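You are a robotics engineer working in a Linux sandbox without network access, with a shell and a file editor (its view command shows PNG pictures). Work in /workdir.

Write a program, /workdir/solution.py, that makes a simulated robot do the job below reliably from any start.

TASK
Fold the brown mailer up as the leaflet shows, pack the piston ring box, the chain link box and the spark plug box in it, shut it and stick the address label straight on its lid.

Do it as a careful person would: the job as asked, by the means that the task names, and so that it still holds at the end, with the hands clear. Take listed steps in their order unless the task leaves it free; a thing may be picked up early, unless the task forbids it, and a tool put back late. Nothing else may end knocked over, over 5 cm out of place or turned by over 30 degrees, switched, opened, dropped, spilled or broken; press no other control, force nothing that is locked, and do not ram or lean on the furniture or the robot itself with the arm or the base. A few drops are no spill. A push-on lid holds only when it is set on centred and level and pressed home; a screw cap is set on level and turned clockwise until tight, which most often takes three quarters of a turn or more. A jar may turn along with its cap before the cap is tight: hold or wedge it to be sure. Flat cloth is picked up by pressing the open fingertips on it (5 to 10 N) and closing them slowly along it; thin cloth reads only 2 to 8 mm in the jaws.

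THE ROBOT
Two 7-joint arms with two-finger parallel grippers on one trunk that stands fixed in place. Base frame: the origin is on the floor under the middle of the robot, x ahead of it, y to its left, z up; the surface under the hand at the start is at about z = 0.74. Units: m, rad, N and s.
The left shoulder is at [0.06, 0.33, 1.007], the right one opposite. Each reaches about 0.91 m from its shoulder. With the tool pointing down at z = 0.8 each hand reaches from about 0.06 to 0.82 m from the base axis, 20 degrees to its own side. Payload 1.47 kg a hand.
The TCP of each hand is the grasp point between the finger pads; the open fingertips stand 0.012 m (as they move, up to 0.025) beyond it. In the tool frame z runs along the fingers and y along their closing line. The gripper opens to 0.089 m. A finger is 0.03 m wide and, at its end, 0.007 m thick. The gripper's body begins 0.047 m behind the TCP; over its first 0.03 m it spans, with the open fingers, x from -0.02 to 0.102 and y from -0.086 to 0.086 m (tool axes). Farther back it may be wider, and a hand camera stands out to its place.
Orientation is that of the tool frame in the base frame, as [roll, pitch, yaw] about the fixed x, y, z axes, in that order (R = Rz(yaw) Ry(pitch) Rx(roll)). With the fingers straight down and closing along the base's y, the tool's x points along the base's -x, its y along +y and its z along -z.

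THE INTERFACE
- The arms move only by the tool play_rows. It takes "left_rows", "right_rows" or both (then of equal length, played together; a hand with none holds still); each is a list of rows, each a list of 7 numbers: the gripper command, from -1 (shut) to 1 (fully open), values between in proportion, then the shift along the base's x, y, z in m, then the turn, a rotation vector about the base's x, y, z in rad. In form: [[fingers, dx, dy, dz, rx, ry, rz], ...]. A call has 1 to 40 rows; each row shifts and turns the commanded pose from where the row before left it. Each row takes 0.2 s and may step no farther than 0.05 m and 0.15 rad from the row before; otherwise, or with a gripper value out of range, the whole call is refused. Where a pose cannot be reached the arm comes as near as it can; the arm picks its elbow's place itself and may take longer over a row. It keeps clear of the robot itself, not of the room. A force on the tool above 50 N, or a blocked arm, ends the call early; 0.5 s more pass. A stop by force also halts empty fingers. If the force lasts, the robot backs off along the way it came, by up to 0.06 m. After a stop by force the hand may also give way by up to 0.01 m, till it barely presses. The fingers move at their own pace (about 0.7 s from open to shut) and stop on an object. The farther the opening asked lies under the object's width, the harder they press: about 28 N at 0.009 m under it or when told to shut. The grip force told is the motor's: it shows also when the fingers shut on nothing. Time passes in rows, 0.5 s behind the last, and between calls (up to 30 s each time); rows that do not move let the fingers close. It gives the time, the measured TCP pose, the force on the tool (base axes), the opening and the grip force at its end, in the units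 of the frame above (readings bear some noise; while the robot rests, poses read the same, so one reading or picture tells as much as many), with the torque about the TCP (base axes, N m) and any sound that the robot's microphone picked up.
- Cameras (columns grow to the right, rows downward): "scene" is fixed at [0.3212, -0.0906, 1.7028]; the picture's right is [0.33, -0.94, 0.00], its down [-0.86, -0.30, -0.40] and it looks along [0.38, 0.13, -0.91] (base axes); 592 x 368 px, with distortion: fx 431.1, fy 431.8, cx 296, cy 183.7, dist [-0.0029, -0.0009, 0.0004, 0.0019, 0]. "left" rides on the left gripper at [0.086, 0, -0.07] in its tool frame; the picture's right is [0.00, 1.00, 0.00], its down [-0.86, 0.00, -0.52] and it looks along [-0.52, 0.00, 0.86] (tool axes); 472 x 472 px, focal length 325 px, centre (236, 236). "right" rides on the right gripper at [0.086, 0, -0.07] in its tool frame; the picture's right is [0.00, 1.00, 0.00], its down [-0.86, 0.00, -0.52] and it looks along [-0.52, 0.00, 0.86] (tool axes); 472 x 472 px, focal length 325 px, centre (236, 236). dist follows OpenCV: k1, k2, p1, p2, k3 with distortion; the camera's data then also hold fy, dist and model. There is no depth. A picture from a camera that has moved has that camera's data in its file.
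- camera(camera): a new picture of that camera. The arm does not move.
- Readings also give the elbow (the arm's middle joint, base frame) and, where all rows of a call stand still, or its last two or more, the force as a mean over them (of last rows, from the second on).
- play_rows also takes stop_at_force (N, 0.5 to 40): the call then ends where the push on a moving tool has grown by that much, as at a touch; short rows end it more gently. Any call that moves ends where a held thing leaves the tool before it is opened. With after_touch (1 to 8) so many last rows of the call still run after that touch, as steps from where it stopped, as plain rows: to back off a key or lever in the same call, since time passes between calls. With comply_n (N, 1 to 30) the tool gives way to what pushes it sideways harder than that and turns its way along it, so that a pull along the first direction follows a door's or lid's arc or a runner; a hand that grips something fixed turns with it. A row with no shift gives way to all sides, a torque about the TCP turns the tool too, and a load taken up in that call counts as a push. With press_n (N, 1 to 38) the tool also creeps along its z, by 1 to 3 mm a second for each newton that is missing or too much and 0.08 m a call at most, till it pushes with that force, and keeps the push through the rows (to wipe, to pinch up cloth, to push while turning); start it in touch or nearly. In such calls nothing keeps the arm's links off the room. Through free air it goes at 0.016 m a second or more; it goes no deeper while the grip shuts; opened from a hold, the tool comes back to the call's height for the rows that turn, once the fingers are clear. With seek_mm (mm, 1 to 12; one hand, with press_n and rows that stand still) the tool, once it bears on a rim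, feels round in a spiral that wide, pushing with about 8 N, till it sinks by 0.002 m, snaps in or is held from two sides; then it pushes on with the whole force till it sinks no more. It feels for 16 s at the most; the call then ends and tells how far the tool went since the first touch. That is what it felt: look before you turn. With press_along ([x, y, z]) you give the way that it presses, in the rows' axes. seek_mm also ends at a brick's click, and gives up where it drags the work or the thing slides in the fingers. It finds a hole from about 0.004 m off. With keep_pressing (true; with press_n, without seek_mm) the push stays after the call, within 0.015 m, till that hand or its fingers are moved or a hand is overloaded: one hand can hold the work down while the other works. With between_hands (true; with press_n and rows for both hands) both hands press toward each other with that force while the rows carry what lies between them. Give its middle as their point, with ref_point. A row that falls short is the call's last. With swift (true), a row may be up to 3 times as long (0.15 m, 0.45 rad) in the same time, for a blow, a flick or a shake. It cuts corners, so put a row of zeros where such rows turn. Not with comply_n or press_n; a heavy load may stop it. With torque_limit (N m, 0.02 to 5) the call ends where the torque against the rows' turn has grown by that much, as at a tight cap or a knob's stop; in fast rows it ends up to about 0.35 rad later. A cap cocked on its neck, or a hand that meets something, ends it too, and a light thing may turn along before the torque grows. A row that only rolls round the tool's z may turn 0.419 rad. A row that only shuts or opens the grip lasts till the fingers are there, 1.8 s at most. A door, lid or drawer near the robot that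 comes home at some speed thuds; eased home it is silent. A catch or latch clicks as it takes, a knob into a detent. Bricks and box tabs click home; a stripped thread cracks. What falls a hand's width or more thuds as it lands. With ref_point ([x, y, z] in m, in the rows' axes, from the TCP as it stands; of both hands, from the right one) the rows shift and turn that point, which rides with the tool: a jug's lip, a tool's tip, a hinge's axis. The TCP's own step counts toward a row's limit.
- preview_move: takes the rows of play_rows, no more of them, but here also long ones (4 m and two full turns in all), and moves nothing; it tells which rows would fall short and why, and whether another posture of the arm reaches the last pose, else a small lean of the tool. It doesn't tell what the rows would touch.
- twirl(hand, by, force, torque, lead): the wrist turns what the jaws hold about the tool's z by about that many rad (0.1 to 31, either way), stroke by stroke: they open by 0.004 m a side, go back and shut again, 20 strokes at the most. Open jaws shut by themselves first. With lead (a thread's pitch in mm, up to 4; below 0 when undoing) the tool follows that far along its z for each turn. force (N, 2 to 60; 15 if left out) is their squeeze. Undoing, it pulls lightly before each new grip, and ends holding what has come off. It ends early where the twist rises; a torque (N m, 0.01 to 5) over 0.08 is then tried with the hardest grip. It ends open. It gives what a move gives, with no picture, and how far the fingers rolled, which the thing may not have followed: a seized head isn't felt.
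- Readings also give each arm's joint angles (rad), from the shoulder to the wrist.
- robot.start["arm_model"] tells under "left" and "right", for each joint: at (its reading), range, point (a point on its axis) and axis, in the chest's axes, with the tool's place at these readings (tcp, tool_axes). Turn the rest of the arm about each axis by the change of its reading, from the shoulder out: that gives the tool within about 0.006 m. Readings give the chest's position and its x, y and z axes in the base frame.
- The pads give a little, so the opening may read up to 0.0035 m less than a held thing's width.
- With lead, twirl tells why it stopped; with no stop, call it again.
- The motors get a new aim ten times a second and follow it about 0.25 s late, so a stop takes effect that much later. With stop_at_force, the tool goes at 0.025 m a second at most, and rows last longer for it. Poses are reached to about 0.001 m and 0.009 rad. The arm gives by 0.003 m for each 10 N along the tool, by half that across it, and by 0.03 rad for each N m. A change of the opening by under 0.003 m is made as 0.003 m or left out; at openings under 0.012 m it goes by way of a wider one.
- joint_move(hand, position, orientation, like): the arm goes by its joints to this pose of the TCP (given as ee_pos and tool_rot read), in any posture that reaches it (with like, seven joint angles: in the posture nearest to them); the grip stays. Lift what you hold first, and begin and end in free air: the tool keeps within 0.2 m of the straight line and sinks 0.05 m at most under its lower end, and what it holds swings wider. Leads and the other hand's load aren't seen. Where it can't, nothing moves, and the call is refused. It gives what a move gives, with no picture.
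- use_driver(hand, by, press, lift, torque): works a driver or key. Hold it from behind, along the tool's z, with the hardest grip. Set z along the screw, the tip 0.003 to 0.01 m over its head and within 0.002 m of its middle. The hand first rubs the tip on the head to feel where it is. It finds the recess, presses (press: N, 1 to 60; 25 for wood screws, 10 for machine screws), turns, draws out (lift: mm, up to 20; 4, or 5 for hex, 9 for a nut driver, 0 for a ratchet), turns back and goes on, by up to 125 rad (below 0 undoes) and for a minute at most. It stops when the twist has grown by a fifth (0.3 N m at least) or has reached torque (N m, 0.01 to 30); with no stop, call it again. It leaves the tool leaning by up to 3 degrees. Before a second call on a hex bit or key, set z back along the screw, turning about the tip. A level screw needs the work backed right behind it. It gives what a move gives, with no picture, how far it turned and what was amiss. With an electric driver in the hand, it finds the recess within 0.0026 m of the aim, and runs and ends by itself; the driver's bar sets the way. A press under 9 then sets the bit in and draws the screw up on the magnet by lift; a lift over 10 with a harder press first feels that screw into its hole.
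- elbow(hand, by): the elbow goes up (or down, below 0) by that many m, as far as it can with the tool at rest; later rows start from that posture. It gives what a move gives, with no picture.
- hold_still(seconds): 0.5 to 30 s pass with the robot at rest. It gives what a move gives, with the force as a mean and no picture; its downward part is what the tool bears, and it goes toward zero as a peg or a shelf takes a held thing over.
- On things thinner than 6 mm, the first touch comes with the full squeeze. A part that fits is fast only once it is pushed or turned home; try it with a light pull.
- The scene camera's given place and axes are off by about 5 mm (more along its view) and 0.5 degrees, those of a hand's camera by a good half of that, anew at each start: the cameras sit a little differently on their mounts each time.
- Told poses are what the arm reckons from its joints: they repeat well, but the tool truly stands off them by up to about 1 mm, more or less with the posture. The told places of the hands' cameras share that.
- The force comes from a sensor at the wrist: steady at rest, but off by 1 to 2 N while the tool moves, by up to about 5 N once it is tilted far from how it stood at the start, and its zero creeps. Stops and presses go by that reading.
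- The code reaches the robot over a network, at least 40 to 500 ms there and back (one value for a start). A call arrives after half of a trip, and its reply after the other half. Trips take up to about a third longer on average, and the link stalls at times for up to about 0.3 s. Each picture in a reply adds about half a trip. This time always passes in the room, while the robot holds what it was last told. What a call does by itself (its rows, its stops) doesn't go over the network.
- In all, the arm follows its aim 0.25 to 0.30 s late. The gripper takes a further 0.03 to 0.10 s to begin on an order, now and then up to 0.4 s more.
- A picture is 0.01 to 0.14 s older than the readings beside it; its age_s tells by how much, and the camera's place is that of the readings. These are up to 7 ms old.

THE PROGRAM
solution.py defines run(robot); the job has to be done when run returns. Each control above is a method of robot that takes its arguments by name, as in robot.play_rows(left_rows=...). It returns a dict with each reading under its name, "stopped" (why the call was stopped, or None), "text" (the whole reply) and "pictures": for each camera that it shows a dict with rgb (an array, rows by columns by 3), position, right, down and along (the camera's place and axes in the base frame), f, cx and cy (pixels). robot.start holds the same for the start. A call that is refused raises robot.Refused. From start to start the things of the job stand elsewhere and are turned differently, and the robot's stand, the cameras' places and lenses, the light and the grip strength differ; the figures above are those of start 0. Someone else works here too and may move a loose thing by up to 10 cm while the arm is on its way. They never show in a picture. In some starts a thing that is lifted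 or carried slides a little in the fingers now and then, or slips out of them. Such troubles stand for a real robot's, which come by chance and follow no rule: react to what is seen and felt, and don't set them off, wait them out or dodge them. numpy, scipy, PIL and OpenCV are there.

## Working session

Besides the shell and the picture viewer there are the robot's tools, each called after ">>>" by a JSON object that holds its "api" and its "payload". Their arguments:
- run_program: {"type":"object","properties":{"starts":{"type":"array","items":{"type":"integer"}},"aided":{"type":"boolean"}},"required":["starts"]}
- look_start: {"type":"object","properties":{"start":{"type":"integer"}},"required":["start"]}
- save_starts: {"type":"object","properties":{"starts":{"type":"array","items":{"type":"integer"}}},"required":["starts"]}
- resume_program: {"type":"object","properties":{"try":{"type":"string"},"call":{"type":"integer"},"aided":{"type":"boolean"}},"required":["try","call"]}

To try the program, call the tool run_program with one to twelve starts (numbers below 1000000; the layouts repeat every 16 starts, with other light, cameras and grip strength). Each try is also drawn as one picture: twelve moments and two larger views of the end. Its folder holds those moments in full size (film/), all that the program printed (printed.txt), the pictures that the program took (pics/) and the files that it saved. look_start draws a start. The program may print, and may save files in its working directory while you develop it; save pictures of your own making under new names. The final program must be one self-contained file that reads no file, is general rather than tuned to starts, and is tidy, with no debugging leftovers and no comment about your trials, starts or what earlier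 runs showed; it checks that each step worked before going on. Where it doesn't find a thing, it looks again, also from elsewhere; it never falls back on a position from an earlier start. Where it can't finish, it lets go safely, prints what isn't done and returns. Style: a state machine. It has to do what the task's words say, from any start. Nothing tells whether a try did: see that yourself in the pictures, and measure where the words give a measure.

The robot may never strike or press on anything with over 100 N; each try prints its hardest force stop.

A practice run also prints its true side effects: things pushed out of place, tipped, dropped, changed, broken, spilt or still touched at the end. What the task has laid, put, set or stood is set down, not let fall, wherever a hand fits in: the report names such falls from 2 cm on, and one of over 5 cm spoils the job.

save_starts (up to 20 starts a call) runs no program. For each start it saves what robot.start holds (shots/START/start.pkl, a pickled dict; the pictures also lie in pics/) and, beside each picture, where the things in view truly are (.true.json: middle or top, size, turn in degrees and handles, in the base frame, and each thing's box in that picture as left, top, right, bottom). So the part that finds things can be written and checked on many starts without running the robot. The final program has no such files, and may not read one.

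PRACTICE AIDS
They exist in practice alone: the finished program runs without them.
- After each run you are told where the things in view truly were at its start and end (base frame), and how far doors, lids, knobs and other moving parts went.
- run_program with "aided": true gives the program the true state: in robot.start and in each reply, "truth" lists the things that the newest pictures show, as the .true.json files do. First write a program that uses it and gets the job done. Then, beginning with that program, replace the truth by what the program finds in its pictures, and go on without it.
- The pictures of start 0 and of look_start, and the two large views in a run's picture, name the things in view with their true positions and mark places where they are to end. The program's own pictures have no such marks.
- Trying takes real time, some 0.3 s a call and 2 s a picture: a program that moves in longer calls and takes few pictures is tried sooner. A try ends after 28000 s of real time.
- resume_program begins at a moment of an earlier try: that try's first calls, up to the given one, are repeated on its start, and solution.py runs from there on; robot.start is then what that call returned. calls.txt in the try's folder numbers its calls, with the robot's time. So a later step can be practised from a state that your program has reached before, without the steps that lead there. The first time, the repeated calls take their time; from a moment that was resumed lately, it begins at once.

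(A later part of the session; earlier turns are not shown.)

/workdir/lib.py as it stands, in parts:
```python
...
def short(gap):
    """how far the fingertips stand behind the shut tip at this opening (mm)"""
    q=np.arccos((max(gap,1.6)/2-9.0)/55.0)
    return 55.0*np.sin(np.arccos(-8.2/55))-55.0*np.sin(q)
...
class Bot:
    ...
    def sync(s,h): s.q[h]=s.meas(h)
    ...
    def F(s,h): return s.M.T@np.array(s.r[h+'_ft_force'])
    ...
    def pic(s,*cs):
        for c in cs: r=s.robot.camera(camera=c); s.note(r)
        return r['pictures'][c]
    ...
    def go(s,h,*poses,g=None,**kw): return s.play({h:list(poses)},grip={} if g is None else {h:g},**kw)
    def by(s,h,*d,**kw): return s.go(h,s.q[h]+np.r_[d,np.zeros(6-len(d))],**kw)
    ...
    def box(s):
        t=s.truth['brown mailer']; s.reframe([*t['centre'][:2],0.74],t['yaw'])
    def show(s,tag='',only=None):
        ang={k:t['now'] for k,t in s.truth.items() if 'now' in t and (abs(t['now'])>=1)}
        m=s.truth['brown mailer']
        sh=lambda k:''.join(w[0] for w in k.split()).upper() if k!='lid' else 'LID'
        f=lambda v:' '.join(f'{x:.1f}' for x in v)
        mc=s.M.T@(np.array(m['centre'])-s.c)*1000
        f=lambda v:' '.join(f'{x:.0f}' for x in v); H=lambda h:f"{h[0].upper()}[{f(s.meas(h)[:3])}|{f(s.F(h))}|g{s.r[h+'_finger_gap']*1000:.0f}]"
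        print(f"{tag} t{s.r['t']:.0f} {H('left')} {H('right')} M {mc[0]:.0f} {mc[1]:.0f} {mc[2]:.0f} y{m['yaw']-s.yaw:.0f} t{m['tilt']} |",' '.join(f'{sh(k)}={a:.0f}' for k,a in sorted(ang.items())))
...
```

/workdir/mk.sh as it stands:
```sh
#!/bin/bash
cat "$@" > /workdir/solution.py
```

```bash
cd /workdir
cat >> steps.py <<'E'
def item(b,name):
    t=b.truth[name]; p=b.M.T@(np.array(t['centre'])-b.c)*1000; return p[:2],t['yaw']-b.yaw
def pack(b,name,w,hgt,to,azs,period):
    p,yaw=item(b,name); az=azs[0]+(yaw-azs[0])%period; end=min(azs,key=lambda a:abs(a-az)) if period>90 else azs[0]
    z=hgt-10-short(w)
    b.go('left',[*p,110,0,0,az],g=min(89,w+24),v=45,w=0.14); b.go('left',[*p,40,0,0,az],v=30); b.go('left',[*p,z,0,0,az],v=12,still=1)
    b.go('left',[*p,z,0,0,az],g=max(w-6,12),still=3); b.show('grip')
    b.go('left',[*p,110,0,0,az],v=25,still=1); b.show('up'); print(b.F('left'))
    b.go('left',[*to,110,0,0,end],v=35,w=0.14); b.go('left',[*to,40,0,0,end],v=20); b.go('left',[*to,z+3,0,0,end],v=8,still=1); b.show('down')
    b.go('left',[*to,z+3,0,0,end],g=w+5,still=3); b.go('left',[*to,36,0,0,end],v=12)
    if 'plug' in name:
        b.go('left',[to[0],-14,36,0,0,end],g=0,still=2); b.go('left',[to[0],-14,13,0,0,end],[to[0],19,13,0,0,end],[to[0],10,13,0,0,end],v=8)
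    b.by('left',0,0,95,v=25); b.pic('left'); print(name,item(b,name))
E
cat > e.py <<'E'
def run(robot):
    b=Bot(robot); b.box()
    b.go('left',[-88,10,40,0,-28,-90],g=22,v=5); b.go('left',[-88,0,110,0,-10,-90],v=20,still=1); b.sync('left')
    b.go('right',[37,-4,20,8,0,0],v=5); b.go('right',[37,-4,120,8,0,0],[260,-60,160,0,0,0],v=30,still=1); b.sync('right'); b.pic('scene'); b.box(); b.show('free')
    pack(b,'spark plug box',20,20,(-20,8),(0,180),180)
    pack(b,'piston ring box',56,16,(-16,-6),(-90,),90)
    pack(b,'chain link box',32,16,(40,-1),(0,180),180)
    b.go('left',[0,-10,150,0,-25,90],g=89,w=0.14,still=1); b.pic('left'); b.show('end')
E
./mk.sh lib.py steps.py e.py; tail -1 runs/058*/calls.txt
```

```text
248 567.2 s camera
```

>>> {"api": "resume_program", "payload": {"try": "058_start13", "call": 248, "aided": true}}

```text
start 13: the program ran to its end; ended at 657 s after 45 calls; force stops 1, the hardest at 55 N; side effects: none; picture: runs/059_start13/film.png
truly, at the start (base frame, m): brown mailer middle [0.459, -0.053, 0.741], turned -94.0 degrees; piston ring box middle [0.447, 0.264, 0.748], turned -10.0 degrees; brown mailer inside top [0.463, -0.053, 0.743], turned -94.0 degrees; chain link box middle [0.726, 0.177, 0.748], turned 61.0 degrees; spark plug box middle [0.581, 0.235, 0.75], turned -64.0 degrees; address label middle [0.638, -0.281, 0.815], turned -114.0 degrees; brown mailer right outer wall middle [0.45, -0.175, 0.741], turned to -0.0 degrees (shut 90.0, open 0.0); brown mailer right wall top middle [0.447, -0.21, 0.741], turned to 0.0 degrees (shut 90.0, open 0.0); brown mailer right front ear middle [0.367, -0.158, 0.741], turned to -0.0 degrees (shut 90.0, open 0.0); brown mailer right inner wall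 middle [0.445, -0.244, 0.741], turned to 0.0 degrees (shut 90.0, open 0.0); brown mailer right back ear middle [0.535, -0.17, 0.741], turned to 0.0 degrees (shut 90.0, open 0.0); brown mailer front wall middle [0.374, -0.047, 0.741], turned to 0.0 degrees (shut 90.0, open 0.0); brown mailer left inner wall middle [0.473, 0.138, 0.741], turned to 0.0 degrees (shut 90.0, open 0.0); new cylinder barrel middle [0.44, 0.428, 0.778], turned -90.0 degrees; brown mailer back wall middle [0.544, -0.059, 0.741], turned to -0.0 degrees (shut 90.0, open 0.0); brown mailer left wall top middle [0.47, 0.104, 0.741], turned to 0.0 degrees (shut 90.0, open 0.0)
truly, at the end (base frame, m): brown mailer middle [0.368, -0.233, 0.792], turned -68.0 degrees; piston ring box middle [0.431, -0.028, 0.759], turned -79.0 degrees; chain link box middle [0.756, 0.247, 0.748], turned 60.0 degrees; spark plug box middle [0.475, -0.033, 0.75], turned -93.0 degrees; address label middle [0.638, -0.281, 0.815], turned -114.0 degrees; brown mailer right front ear middle [0.419, -0.306, 0.831], turned to 89.5 degrees (shut 90.0, open 0.0); brown mailer front wall middle [0.38, -0.228, 0.854], turned to 89.4 degrees (shut 90.0, open 0.0); brown mailer right inner wall middle [0.428, -0.298, 0.802], turned to 95.3 degrees (shut 90.0, open 0.0); brown mailer right outer wall middle [0.43, -0.305, 0.802], turned to 89.6 degrees (shut 90.0, open 0.0); brown mailer right wall top middle [0.457, -0.291, 0.812], turned to 84.0 degrees (shut 90.0, open 0.0); brown mailer left wall top middle [0.391, -0.129, 0.812], turned to 80.4 degrees (shut 90.0, open 0.0); brown mailer left outer wall middle [0.361, -0.137, 0.802], turned to 89.6 degrees (shut 90.0, open 0.0); brown mailer left inner wall middle [0.365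, -0.143, 0.803], turned to 98.9 degrees (shut 90.0, open 0.0); brown mailer left lid wing middle [0.449, -0.089, 0.761], turned to 0.3 degrees (shut 90.0, open 0.0); brown mailer back wall middle [0.411, -0.215, 0.751], turned to 89.9 degrees (shut 90.0, open 0.0); brown mailer right lid wing middle [0.526, -0.279, 0.761], turned to 0.8 degrees (shut 90.0, open 0.0)
truly, parts that move: brown mailer right outer wall turns from 90 (shut) to 0 (open) degrees: -0 at the start, -0 to 89.6 on the way, 89.6 at the end; brown mailer right wall top turns from 90 (shut) to 0 (open) degrees: 0 at the start, 0 to 84.4 on the way, 84 at the end; brown mailer right front ear turns from 90 (shut) to 0 (open) degrees: -0 at the start, -0 to 89.5 on the way, 89.5 at the end; brown mailer right inner wall turns from 90 (shut) to 0 (open) degrees: 0 at the start, 0 to 95.3 on the way, 95.3 at the end; brown mailer right back ear turns from 90 (shut) to 0 (open) degrees: 0 at the start, 0 to 0 on the way, 0 at the end; brown mailer front wall turns from 90 (shut) to 0 (open) degrees: 0 at the start, 0 to 89.4 on the way, 89.4 at the end; brown mailer left inner wall turns from 90 (shut) to 0 (open) degrees: 0 at the start, 0 to 154.6 on the way, 98.9 at the end; brown mailer back wall turns from 90 (shut) to 0 (open) degrees: -0 at the start, -0 to 89.9 on the way, 89.9 at the end
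free t576 L[-94 7 97|-0 -0 -1|g22] R[259 -62 147|0 0 0|g0] M 0 0 1 y0 t0 | BW=89 FW=89 LBE=90 LFE=90 LIW=99 LOW=90 LWT=80 LID=-31 RIW=95 ROW=90 RWT=84
grip t585 L[-284 149 10|-0 0 0|g20] R[260 -62 147|-0 0 0|g0] M 0 0 1 y0 t0 | BW=89 FW=89 LBE=90 LFE=90 LIW=99 LOW=90 LWT=80 LID=-31 RIW=95 ROW=90 RWT=84
up t587 L[-284 149 111|-0 0 -1|g20] R[259 -62 147|0 0 0|g0] M 0 0 1 y0 t0 | BW=89 FW=89 LBE=90 LFE=90 LIW=99 LOW=90 LWT=80 LID=-31 RIW=95 ROW=90 RWT=84
[-0.0947  0.3017 -0.6   ]
down t593 L[-20 8 14|-0 0 -0|g20] R[260 -62 147|-0 0 0|g0] M 170 -88 41 y21 t47 | BW=89 FW=89 LBE=90 LFE=90 LIW=99 LOW=90 LWT=80 LID=-35 RIW=95 ROW=90 RWT=84
spark plug box (array([-17.369 ,  36.3087]), -8.0)
grip t610 L[-315 15 4|0 0 0|g55] R[259 -61 147|-0 0 0|g0] M 179 -80 48 y21 t62 | BW=90 FW=89 LBE=90 LFE=90 LIW=99 LLW=1 LOW=90 LWT=80 LID=-34 RIW=95 ROW=90 RWT=84
up t612 L[-315 15 111|0 0 -1|g55] R[259 -61 147|0 0 0|g0] M 179 -80 48 y21 t62 | BW=90 FW=89 LBE=90 LFE=90 LIW=99 LLW=1 LOW=90 LWT=80 LID=-34 RIW=95 ROW=90 RWT=84
[ 0.1017  0.0982 -0.6   ]
down t619 L[-13 -4 18|-4 -3 19|g56] R[259 -62 147|0 0 0|g0] M 182 -73 52 y22 t71 | BW=90 FW=89 LBE=90 LFE=90 LIW=99 LLW=-6 LOW=90 LWT=80 LID=-14 RIW=95 ROW=90 RWT=84
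piston ring box (array([-18.0671,  -3.6852]), 3.0)
grip t638 L[-224 293 7|0 0 -0|g26] R[259 -61 147|0 0 -0|g0] M 182 -77 50 y22 t67 | BW=90 FW=89 LBE=90 LFE=90 LIW=99 LOW=90 LWT=80 LID=-26 RIW=95 ROW=90 RWT=84
up t640 L[-223 293 111|0 0 -0|g26] R[259 -61 147|0 0 -0|g0] M 182 -77 50 y22 t67 | BW=90 FW=89 LBE=90 LFE=90 LIW=99 LOW=90 LWT=80 LID=-26 RIW=95 ROW=90 RWT=84
[ 0.0035  0.2    -0.5   ]
down t646 L[42 2 19|-1 2 14|g27] R[259 -62 147|0 0 0|g0] M 182 -70 54 y22 t79 | BW=90 FW=89 LBE=90 LFE=90 LIW=99 LOW=90 LWT=80 LID=-5 RIW=95 ROW=90 RWT=84
chain link box (array([-293.3871,  324.1697]), 149.0)
end t657 L[0 -10 150|0 -0 -1|g89] R[259 -61 147|1 0 0|g0] M 180 -72 52 y21 t72 | BW=90 FW=89 LBE=90 LFE=90 LIW=99 LOW=90 LWT=80 LID=-18 RIW=95 ROW=90 RWT=84
```

```bash
cd /workdir && ls && cat lib.py
```

```text
clr.py
e.py
geo.py
kin.py
last.sh
lib.py
mk.sh
mont.py
pics
runs
shots
solution.py
start0
steps.py
tmp
import re
import numpy as np
from scipy.spatial.transform import Rotation as Rot
np.set_printoptions(precision=4,suppress=True,linewidth=200)
def unit(v): v=np.array(v,float); return v/np.linalg.norm(v)
def rotv(v): return Rot.from_rotvec(v).as_matrix()
def rz(deg): return rotv([0,0,np.radians(deg)])
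def rx(deg): return rotv([np.radians(deg),0,0])
def ry(deg): return rotv([0,np.radians(deg),0])
TIP=24.5
DOWN=np.diag([1.,-1,-1])
def axes(q):
    """q = x,y,z (mm, tip), lean toward x, lean toward y (deg; where the wrist goes), camera azimuth (deg)"""
    return rotv(np.radians([-q[4],q[3],0]))@rz(q[5])@DOWN
def short(gap):
    """how far the fingertips stand behind the shut tip at this opening (mm)"""
    q=np.arccos((max(gap,1.6)/2-9.0)/55.0)
    return 55.0*np.sin(np.arccos(-8.2/55))-55.0*np.sin(q)
def grip_of(gap): return -1. if gap<=0 else min(1.,gap/44.45-1)
def hull(gap):
    g=gap/2; B=[((-15,15),(-g-13,g+13),(0,36)),((-15,15),(-g-21,g+21),(36,50)),((-15,15),(-g-33,g+33),(50,67)),((-20,20),(-50-.8*g,50+.8*g),(74,105)),((-40,40),(-50,50),(102,175)),((-55,-30),(-25,25),(110,165)),((62,108),(-23,23),(76,125)),((30,70),(-15,15),(105,135)),((-45,45),(-45,45),(175,300))]
    B=np.array(B,float)*np.array([1,1,-1])[:,None]; B.sort(-1); P=[]
    for b in B:
        G=np.stack(np.meshgrid(*[np.linspace(a,c,int((c-a)/15)+2) for a,c in b],indexing='ij'),-1); m=np.ones(G.shape[:3],bool); m[1:-1,1:-1,1:-1]=False; P.append(G[m])
    return B,np.vstack(P)
def apart(q1,g1,q2,g2):
    B,_=hull(g1); _,P=hull(g2); L=(P@axes(q2).T+q2[:3]-q1[:3])@axes(q1)
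    return np.linalg.norm(np.maximum(0,np.maximum(B[None,:,:,0]-L[:,None],L[:,None]-B[None,:,:,1])),axis=-1).min()
class Bot:
    lax=False; resume=True; verbose=False
    def __init__(s,robot):
        s.robot=robot; s.r=robot.start; s.q={}; s.g={}
        s.truth={}; s.note(s.r); s.c=np.zeros(3); s.yaw=0.; s.M=np.eye(3)
        for h in('left','right'):
            s.sync(h); gap=s.r[h+'_finger_gap']; s.g[h]=-1 if gap<0.006 else min(1,gap/0.0445-1)
    def note(s,r):
        for t in r.get('truth') or []: s.truth[t['name'].replace('brown mailer ','')]=t
    def meas(s,h):
        p=np.array(s.r[h+'_ee_pos']); R=Rot.from_euler('xyz',s.r[h+'_tool_rot']).as_matrix()
        sg=1 if h=='left' else -1
        tip=s.M.T@((p-s.c)*1000+R[:,2]*TIP); R=s.M.T@R
        u=-R[:,2]; n=np.hypot(u[0],u[1]); lean=np.degrees(np.arctan2(n,u[2]))*u[:2]/max(n,1e-9)
        x=rotv(np.radians([-lean[1],lean[0],0])).T@R[:,0]; az=np.degrees(np.arctan2(x[1],x[0]))
        if h in s.q: ref=s.q[h][5]
        else: ref=np.degrees(np.arctan2(p[1]-0.33*sg,p[0]-0.06)+sg*s.r[h+'_joint angles'][6])-s.yaw
        return np.r_[tip,lean,ref+(az-ref+180)%360-180]
    def sync(s,h): s.q[h]=s.meas(h)
    def tcp(s,q):
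        R=s.M@axes(q); return s.c+s.M@(np.array(q[:3])/1000)-R[:,2]*TIP/1000,R
    def F(s,h): return s.M.T@np.array(s.r[h+'_ft_force'])
    def take(s,r):
        s.r=r; s.note(r)
        if r.get('stopped') and 'as was asked' not in r['stopped']: print('   STOPPED',r['stopped'][:90]); 'held thing' in r['stopped'] or s.show('stop'); assert s.lax or 'held thing' in r['stopped']
        for l in r['text'].split('\n'):
            if l.strip() and not l.startswith(('t:','left','right','chest','stop')) and 'picture' not in l: print('   !!',l[:160])
        return r
    def pic(s,*cs):
        for c in cs: r=s.robot.camera(camera=c); s.note(r)
        return r['pictures'][c]
    def rows(s,q0,qs,gs):
        p,R=s.tcp(q0); rows=[]
        for q,g in zip(qs,gs):
            p1,R1=s.tcp(q); d=np.round(p1-p,4); e=np.round(Rot.from_matrix(R1@R.T).as_rotvec(),3); p=p+d; R=rotv(e)@R
            rows.append([float(g),*map(float,d),*map(float,e)])
        return rows
    def play(s,paths,v=30,w=0.1,still=0,grip={},gaps=None,**kw):
        hs=list(paths); cur={h:s.q[h] for h in hs}; seq={h:[] for h in hs}; gs={h:[] for h in hs}
        for h in grip: s.g[h]=grip_of(grip[h])
        for i in range(len(paths[hs[0]])):
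            d={h:np.array(paths[h][i],float)-cur[h] for h in hs}
            n=int(np.ceil(max(max(np.linalg.norm(d[h][:3])/v,np.radians(np.linalg.norm(d[h][3:5])+abs(d[h][5]))/w,1e-3) for h in hs)))
            for h in hs:
                g1=grip_of(gaps[i]) if gaps else s.g[h]; gs[h]+=list(np.linspace(s.g[h],g1,n+1)[1:]); s.g[h]=g1
                seq[h]+=[cur[h]+d[h]*(k+1)/n for k in range(n)]; cur[h]=seq[h][-1]
        for h in hs: seq[h]+=[cur[h]]*still; gs[h]+=[s.g[h]]*still
        a=0; N=len(seq[hs[0]])
        for i in range(N-1,-1,-2):
            Q={h:(seq[h][i],(gs[h][i]+1)*44.45) if h in hs else (s.meas(h),(s.g[h]+1)*44.45) for h in s.q}; d=apart(*Q['left'],*Q['right'])
            assert d>1,('hands meet',Q)
            if d<8: print('   close',round(d),*[np.round(Q[h][0]).astype(int) for h in Q]); break
        while a<N:
            r=s.take(s.robot.play_rows(**{h+'_rows':s.rows(s.q[h],seq[h][a:a+40],gs[h][a:a+40]) for h in hs},**kw))
            why=r.get('stopped') or ''
            if 'held thing' in why and s.resume:
                a+=int(re.search(r'row (\d+)',why).group(1))-1
                for h in s.q:
                    q=s.q[h]; s.sync(h)
                    if h not in hs and np.linalg.norm(q[:3]-s.q[h][:3])>2:
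                        s.robot.play_rows(**{h+'_rows':s.rows(s.q[h],[(s.q[h]+q)/2,q,q],[s.g[h]]*3)}); s.q[h]=q
                continue
            if 'as was asked' in why:
                for h in hs:
                    S=np.array([s.q[h]]+seq[h][a:a+40]); m=s.meas(h)[:3]; D=S[1:]-S[:-1]
                    t=np.clip(((m-S[:-1,:3])*D[:,:3]).sum(1)/np.maximum((D[:,:3]**2).sum(1),1e-9),0,1)
                    Q=S[:-1]+t[:,None]*D; s.q[h]=Q[np.argmin(np.linalg.norm(Q[:,:3]-m,axis=1))]
                return r
            if why or 'out of reach' in r['text']:
                for h in s.q: s.sync(h)
                return r
            a=min(a+40,N)
            for h in hs: s.q[h]=seq[h][a-1]
        return r
    def go(s,h,*poses,g=None,**kw): return s.play({h:list(poses)},grip={} if g is None else {h:g},**kw)
    def by(s,h,*d,**kw): return s.go(h,s.q[h]+np.r_[d,np.zeros(6-len(d))],**kw)
    def press(s,h,n,rows=6,**kw):
        r=s.take(s.robot.play_rows(**{h+'_rows':[[float(s.g[h]),0,0,0,0,0,0]]*rows},press_n=n,**kw)); s.sync(h); return r
    def hold(s,h,x,y,lx,ly,az,n=25,side=(0,0),z=3):
        z+=4.8*np.sin(np.radians(np.hypot(lx,ly)))
        s.go(h,[x,y,z+20,lx,ly,az],w=0.14); s.go(h,[x,y,z+5,lx,ly,az],v=10,still=1); F0=s.F(h)
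        k=0.7*n; s.go(h,[*(np.array([x,y,z-1-0.45*k])-0.33*k*s.radial(h,(x,y))-0.5*np.r_[side,0]),lx,ly,az],v=3,still=1)
        for i in range(8):
            e=s.F(h)-F0-np.array([*side,n])
            if abs(e[2])<2.5 and np.hypot(*e[:2])<3: break
            s.by(h,*np.clip(e*[0.7,0.7,0.4],-6,6),v=5,still=1)
    def posture(s,h,q):
        p,R=s.tcp(q); sg=1 if h=='left' else -1; a=-sg*np.arctan2(p[1]-0.33*sg,p[0]-0.06)
        j7=a+sg*np.radians(q[5]+s.yaw)
        s.take(s.robot.joint_move(hand=h,position=list(map(float,p)),orientation=list(map(float,Rot.from_matrix(R).as_euler('xyz'))),like=[float(a),0.3,0,1.8,0,1.0,float(j7)])); s.q[h]=np.array(q,float); s.sync(h)
        print(h,np.round(s.r[h+'_joint angles'],2))
    def unhold(s,h,up=25):
        m=s.meas(h); m[3:]=s.q[h][3:]
        s.go(h,m+[0,0,1,0,0,0],v=4); s.by(h,0,0,up,v=15,still=1); s.sync(h)
    def radial(s,h,p):
        u=s.M.T@(np.array([0.06,0.33 if h=='left' else -0.33,0])-s.c)*1000; u=np.array(p[:2])-u[:2]; return np.r_[u/np.linalg.norm(u),0]
    def give(s,h,p):
        r=s.radial(h,p); t=np.array([-r[1],r[0],0]); z=np.array([0,0,1.]); o=np.outer
        return 0.55*o(r,r)+0.65*o(t,t)+0.5*o(z,z)+0.33*o(r,z)+0.33*o(z,r)
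    def pry(s,h,p,d,az,r,n,angles,release=True,m=None,tilt=0):
        m=np.array([*(d if m is None else m),0.]); p=np.array([*p,0.]); d=np.array([*d,0.]); z=np.array([0,0,1.]); G=s.give(h,p)
        cs=lambda k:(np.cos(np.radians(k)),np.sin(np.radians(k)))
        want=lambda k:-n*(d+(d@m)*(m*(cs(k)[0]-1)-z*cs(k)[1]))
        def pose(k,corr):
            t=p+r*(1-cs(k)[0])*m+r*cs(k)[1]*z-15*d-G@want(k)+corr; t[2]=min(t[2]-0.5,1.3*r*cs(k)[1]-0.3)
            return [*t,tilt*k/angles[-1],0,az]
        s.go(h,[*(p-25*d+12*z),0,0,az],w=0.14); s.go(h,[*(p-25*d+5*z),0,0,az],v=8,still=1); F0=s.F(h); corr=np.zeros(3); log=[]
        s.go(h,[*(p-25*d-0.3*z),0,0,az],[*(p-17*d-0.8*z),0,0,az],pose(0,corr),v=3,still=1)
        def fix(k):
            F=s.F(h)-F0; w=m*cs(k)[1]+z*cs(k)[0]; e=F-want(k); e-=(e@w)*w; P=F@want(k)/n; log.append(f'{k}:{P:.1f}'); s.verbose and s.show(log[-1])
            c=0.8*G@e; corr[:]+=c*min(1,4/max(np.linalg.norm(c),1e-6)); return P
        for i in range(5):
            if fix(0)>0.8*n: break
            corr[2]=0; s.go(h,pose(0,corr),v=3,still=1)
        for a0,a1 in zip(angles,angles[1:]):
            s.go(h,*[pose(k,corr) for k in np.linspace(a0,a1,int(np.radians(a1-a0)*r/3.5)+2)],v=5)
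            if fix(a1)<0.25*n: break
        s.show('pry '+' '.join(log))
        if release: s.go(h,[*(p-25*d)[:2],*s.q[h][2:]],v=15)
    def track(s,h,*poses,v=8,gain=1.,tag=None,most=25):
        off=s.q[h][:3]-s.meas(h)[:3]
        for q in poses:
            q=np.array(q,float); s.go(h,q+np.r_[off,0,0,0],v=v); off+=gain*(q[:3]-s.meas(h)[:3]); off*=min(1,most/max(np.linalg.norm(off),1e-6))
            if tag: s.show(tag)
    def wait(s,t): return s.take(s.robot.hold_still(seconds=t))
    def reframe(s,c,yaw):
        M=rz(yaw); c=np.array(c,float)
        for h in s.q:
            q=s.q[h]; s.q[h]=np.r_[M.T@(s.M@q[:3]+(s.c-c)*1000),(M.T@s.M)[:2,:2]@q[3:5],q[5]+s.yaw-yaw]
        s.c,s.yaw,s.M=c,yaw,M
    def box(s):
        t=s.truth['brown mailer']; s.reframe([*t['centre'][:2],0.74],t['yaw'])
    def show(s,tag='',only=None):
        ang={k:t['now'] for k,t in s.truth.items() if 'now' in t and (abs(t['now'])>=1)}
        m=s.truth['brown mailer']
        sh=lambda k:''.join(w[0] for w in k.split()).upper() if k!='lid' else 'LID'
        f=lambda v:' '.join(f'{x:.1f}' for x in v)
        mc=s.M.T@(np.array(m['centre'])-s.c)*1000
        f=lambda v:' '.join(f'{x:.0f}' for x in v); H=lambda h:f"{h[0].upper()}[{f(s.meas(h)[:3])}|{f(s.F(h))}|g{s.r[h+'_finger_gap']*1000:.0f}]"
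        print(f"{tag} t{s.r['t']:.0f} {H('left')} {H('right')} M {mc[0]:.0f} {mc[1]:.0f} {mc[2]:.0f} y{m['yaw']-s.yaw:.0f} t{m['tilt']} |",' '.join(f'{sh(k)}={a:.0f}' for k,a in sorted(ang.items())))
# camera azimuths in the mailer frame (mailer yaw -90): 90 = away from robot, 180 = left, 0 = right;
# toward the robot: 270 for the right hand, -90 for the left hand
```

```bash
cd /workdir && cat steps.py && cat e.py && cat geo.py && cat mk.sh last.sh
```

```text
def S(a): return np.sin(np.radians(a))
def C(a): return np.cos(np.radians(a))
def front(b):
    b.play({'left':[[-60,30,150,-25,10,180]],'right':[[120,-140,150,0,0,270]]},v=45,w=0.14,grip={'left':0,'right':0})
    b.hold('left',20,36,-25,10,180,32,(0,5))
    b.pry('right',(40,-115),(0,1),270,61,13,[0,10,22,40,60])
    at=lambda y,z:[40,y-15,z,0,0,270]
    b.go('right',at(-122,1),v=12); b.go('right',at(-106,1),at(-101,12),at(-91,24),at(-58,30),at(-25,38),at(-19,30),at(-17,24),v=7)
    b.wait(8); b.show('fw'); b.go('right',at(-30,38),at(-75,40),at(-75,90),[120,-75,100,0,0,270],v=20)
def back1(b):
    b.unhold('left',90)
    b.play({'left':[[-110,10,110,0,0,150],[-110,0,110,0,-8,-90]],'right':[[170,30,130,0,0,270],[170,150,130,0,0,70]]},v=45,w=0.14); b.box()
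    b.go('left',[-10,-25,100,0,-8,-90])
    b.posture('right',[110,235,100,0,0,70])
def back1b(b):
    b.hold('left',0,-26,0,-8,-90,22); b.show('hold')
    b.pry('right',(93,209.5),(-0.345,-0.939),70,157,5.7,[0,5,12,20,30,40,50,60,70],m=(0,-1),tilt=14,release=False)
    b.go('right',[105,160,140,14,0,70],[105,215,125,10,0,70],[105,285,130,10,0,70],v=15); b.show('rel')
def back2(b):
    face=lambda r,a,ly:[30,54+r*C(a)+1.5*S(a)+4.8*C(ly),1.5+r*S(a)-1.5*C(a)-4.8*S(ly),0,ly,0]
    edge=lambda a,h,lx:[35,54+223*C(a)+15+1.5*S(a),1.5+223*S(a)-h,lx,0,90]
    b.go('right',[35,296,130,15,0,80],[35,295,5,15,0,90],v=20); b.show('eng')
    b.go('right',edge(12,43,15),edge(16,40,15),edge(20,37,15),edge(25,34,15),edge(32,31,12),edge(40,35,10),v=8); b.show(40)
    b.go('right',edge(55,50,5),edge(70,60,0),edge(88,62,0),[30,50,130,0,15,70],[30,52,85,0,30,30],face(52,97,35),v=14); b.show('p')
    b.track('right',*[face(52,a,35) for a in(107,117,127,137,145,150,150)],tag='tr')
    b.wait(8); b.go('right',face(52,135,35),face(52,110,35),face(50,90,40),face(50,70,45),v=6); b.show('rel'); b.go('right',[150,130,90,20,40,0],v=15); b.show('away'); b.pic('scene')
def mir(q,s): q=np.array(q,float); return q if s>0 else np.array([-q[0],q[1],q[2],-q[3],q[4],180-q[5]])
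def ears(b,s):
    h,o=('right','left') if s>0 else ('left','right'); M=lambda *L:[mir(q,s) for q in L]
    b.go(h,*M([190,96,60,45,0,180],[134,96,24,48,0,180]),v=20)
    b.go(h,*M([128,60,22,45,0,180],[130,38,19,35,0,200],[124,22,16,27,0,225],[102,20,13,22,0,250]),v=8); b.show('e90')
    b.go(h,*M([84,20,12,20,-4,262],[66,20,12,15,-8,262],[61,23,12,15,-8,262]),v=6); b.wait(8); b.show('be')
    b.go(h,*M([68,14,12,15,-8,262],[84,6,12,18,-4,262],[110,0,14,18,0,262],[135,-10,18,15,0,262]),v=10); b.show('rel')
    b.go(h,*M([170,-30,25,12,0,262],[170,-98,25,12,0,262],[126,-98,13,12,0,262]),v=20)
    b.go(h,*M([126,-60,13,12,0,262],[124,-35,13,14,0,262],[118,-22,13,16,0,262],[100,-20,13,18,0,262]),v=8); b.show('e90')
    b.go(h,*M([84,-20,12,16,4,262],[66,-20,12,14,8,262],[61,-23,12,12,8,262]),v=6); b.wait(8); b.show('fe')
    b.go(h,*M([68,-16,12,12,6,262],[84,-14,12,14,2,262],[110,-14,14,15,0,262],[135,-10,20,15,0,262]),v=10); b.show('rel')
def side(b,s):
    h,o=('right','left') if s>0 else ('left','right'); M=lambda *L:[mir(q,s) for q in L]; az=180 if s>0 else 0
    at=lambda x,z,l=0:[x+15,0,z,l,0,180]
    b.go(h,*M([245,0,60,0,0,180]),v=40,w=0.14)
    b.pry(h,(s*220,0),(-s,0),az,63,7,[0,15,35,55,75])
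    b.go(h,*M(at(226,1)),v=15); b.show('eng')
    b.go(h,*M(at(211,1),at(206,12),at(196,24),at(175,35),at(150,40,5),at(125,40,10),at(108,36,12),at(100,24,10),at(100,14,6)),v=8); b.show('in')
    b.wait(6); b.go(h,*M(at(108,36,12),at(150,42,10),at(195,42,0)),v=15); b.show('rel')
    b.pry(h,(s*160,0),(-s,0),az,68,7,[0,15,30,45],release=False)
    b.go(h,*M(at(125,45,5),at(105,42,10),at(90,40,15)),v=8); b.show('out'); b.wait(4)
    b.go(h,*M(at(125,45,10),at(170,45,0),at(170,110,0)),v=15); b.show('rel')
def J(x,z,gap,lean,y=0): return [x+gap/2*C(lean)-short(gap)*S(lean),y,z-gap/2*S(lean)-short(gap)*C(lean),lean,0,270]
def roll(b,s):
    h='right' if s>0 else 'left'; M=lambda *L:[mir(q,s) for q in L]
    b.go(h,*M([185,0,120,10,0,262]),v=30,w=0.14)
    W=[(135,112,62,25),(110,92,62,25),(76,78,60,25),(58,70,48,25),(56,58,42,18),(59,44,36,10),(62,30,32,2),(63,20,30,0)]
    b.go(h,*M(J(*W[0])),gaps=[62]); b.go(h,*M(*[J(*w) for w in W[1:]]),gaps=[w[2] for w in W[1:]],v=7); b.show('rolled')
    b.go(h,*M([86,0,20,0,0,270]),gaps=[13],v=2); b.show('13')
    b.go(h,*M([87.5,0,20,0,0,270]),g=0,still=5); b.show('shut')
    b.go(h,*M([87.5,0,20,0,0,270]),g=13,still=1)
    b.go(h,*M([88,7,24,0,-15,270],[88,12,23,0,-28,270],[93,12,22,0,-28,270]),v=6,w=0.1,still=1); b.show('bias')
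    for z in(15,11,8,5,2):
        b.go(h,*M([93,12,z,0,-28,270]),v=3,still=2); b.show(z)
        if b.F(h)[2]>24: break
def item(b,name):
    t=b.truth[name]; p=b.M.T@(np.array(t['centre'])-b.c)*1000; return p[:2],t['yaw']-b.yaw
def pack(b,name,w,hgt,to,azs,period):
    p,yaw=item(b,name); az=azs[0]+(yaw-azs[0])%period; end=min(azs,key=lambda a:abs(a-az)) if period>90 else azs[0]
    z=hgt-10-short(w)
    b.go('left',[*p,110,0,0,az],g=min(89,w+24),v=45,w=0.14); b.go('left',[*p,40,0,0,az],v=30); b.go('left',[*p,z,0,0,az],v=12,still=1)
    b.go('left',[*p,z,0,0,az],g=max(w-6,12),still=3); b.show('grip')
    b.go('left',[*p,110,0,0,az],v=25,still=1); b.show('up'); print(b.F('left'))
    b.go('left',[*to,110,0,0,end],v=35,w=0.14); b.go('left',[*to,40,0,0,end],v=20); b.go('left',[*to,z+3,0,0,end],v=8,still=1); b.show('down')
    b.go('left',[*to,z+3,0,0,end],g=w+5,still=3); b.go('left',[*to,36,0,0,end],v=12)
    if 'plug' in name:
        b.go('left',[to[0],-14,36,0,0,end],g=0,still=2); b.go('left',[to[0],-14,13,0,0,end],[to[0],19,13,0,0,end],[to[0],10,13,0,0,end],v=8)
    b.by('left',0,0,95,v=25); b.pic('left'); print(name,item(b,name))
def run(robot):
    b=Bot(robot); b.box()
    b.go('left',[-88,10,40,0,-28,-90],g=22,v=5); b.go('left',[-88,0,110,0,-10,-90],v=20,still=1); b.sync('left')
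    b.go('right',[37,-4,20,8,0,0],v=5); b.go('right',[37,-4,120,8,0,0],[260,-60,160,0,0,0],v=30,still=1); b.sync('right'); b.pic('scene'); b.box(); b.show('free')
    pack(b,'spark plug box',20,20,(-20,8),(0,180),180)
    pack(b,'piston ring box',56,16,(-16,-6),(-90,),90)
    pack(b,'chain link box',32,16,(40,-1),(0,180),180)
    b.go('left',[0,-10,150,0,-25,90],g=89,w=0.14,still=1); b.pic('left'); b.show('end')
import numpy as np, cv2, json, pickle
def project(cam,P):
    d=np.asarray(P,float)-np.array(cam['position'])
    z=d@np.array(cam['along']); x=(d@np.array(cam['right']))/z; y=(d@np.array(cam['down']))/z
    if cam.get('dist') is not None:
        k1,k2,p1,p2,k3=cam['dist']; r2=x*x+y*y; s=1+r2*(k1+r2*(k2+r2*k3))
        x,y=x*s+2*p1*x*y+p2*(r2+2*x*x), y*s+p1*(r2+2*y*y)+2*p2*x*y
    return np.stack([cam['f']*x+cam['cx'],cam.get('fy',cam['f'])*y+cam['cy']],-1),z
def load(path):
    cam=json.load(open(path.replace('.png','.json'))); cam['rgb']=cv2.imread(path)[:,:,::-1].copy(); return cam
def ortho(cam,o,u,v,nu,nv,step):
    a,b=np.meshgrid(np.arange(nu)*step,np.arange(nv)*step)
    P=np.array(o)+a[...,None]*np.array(u)+b[...,None]*np.array(v)
    uv,z=project(cam,P); uv[z<=0]=-1
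    uv=(uv-0.5).astype(np.float32)
    return cv2.remap(cam['rgb'],uv[...,0],uv[...,1],cv2.INTER_CUBIC)
#!/bin/bash
cat "$@" > /workdir/solution.py
#!/bin/bash
d=$(ls -dt /workdir/runs/*/ | head -1); echo $d; grep -v '^\.$' $d/printed.txt | grep -v '^$' | tail -${1:-100}
```

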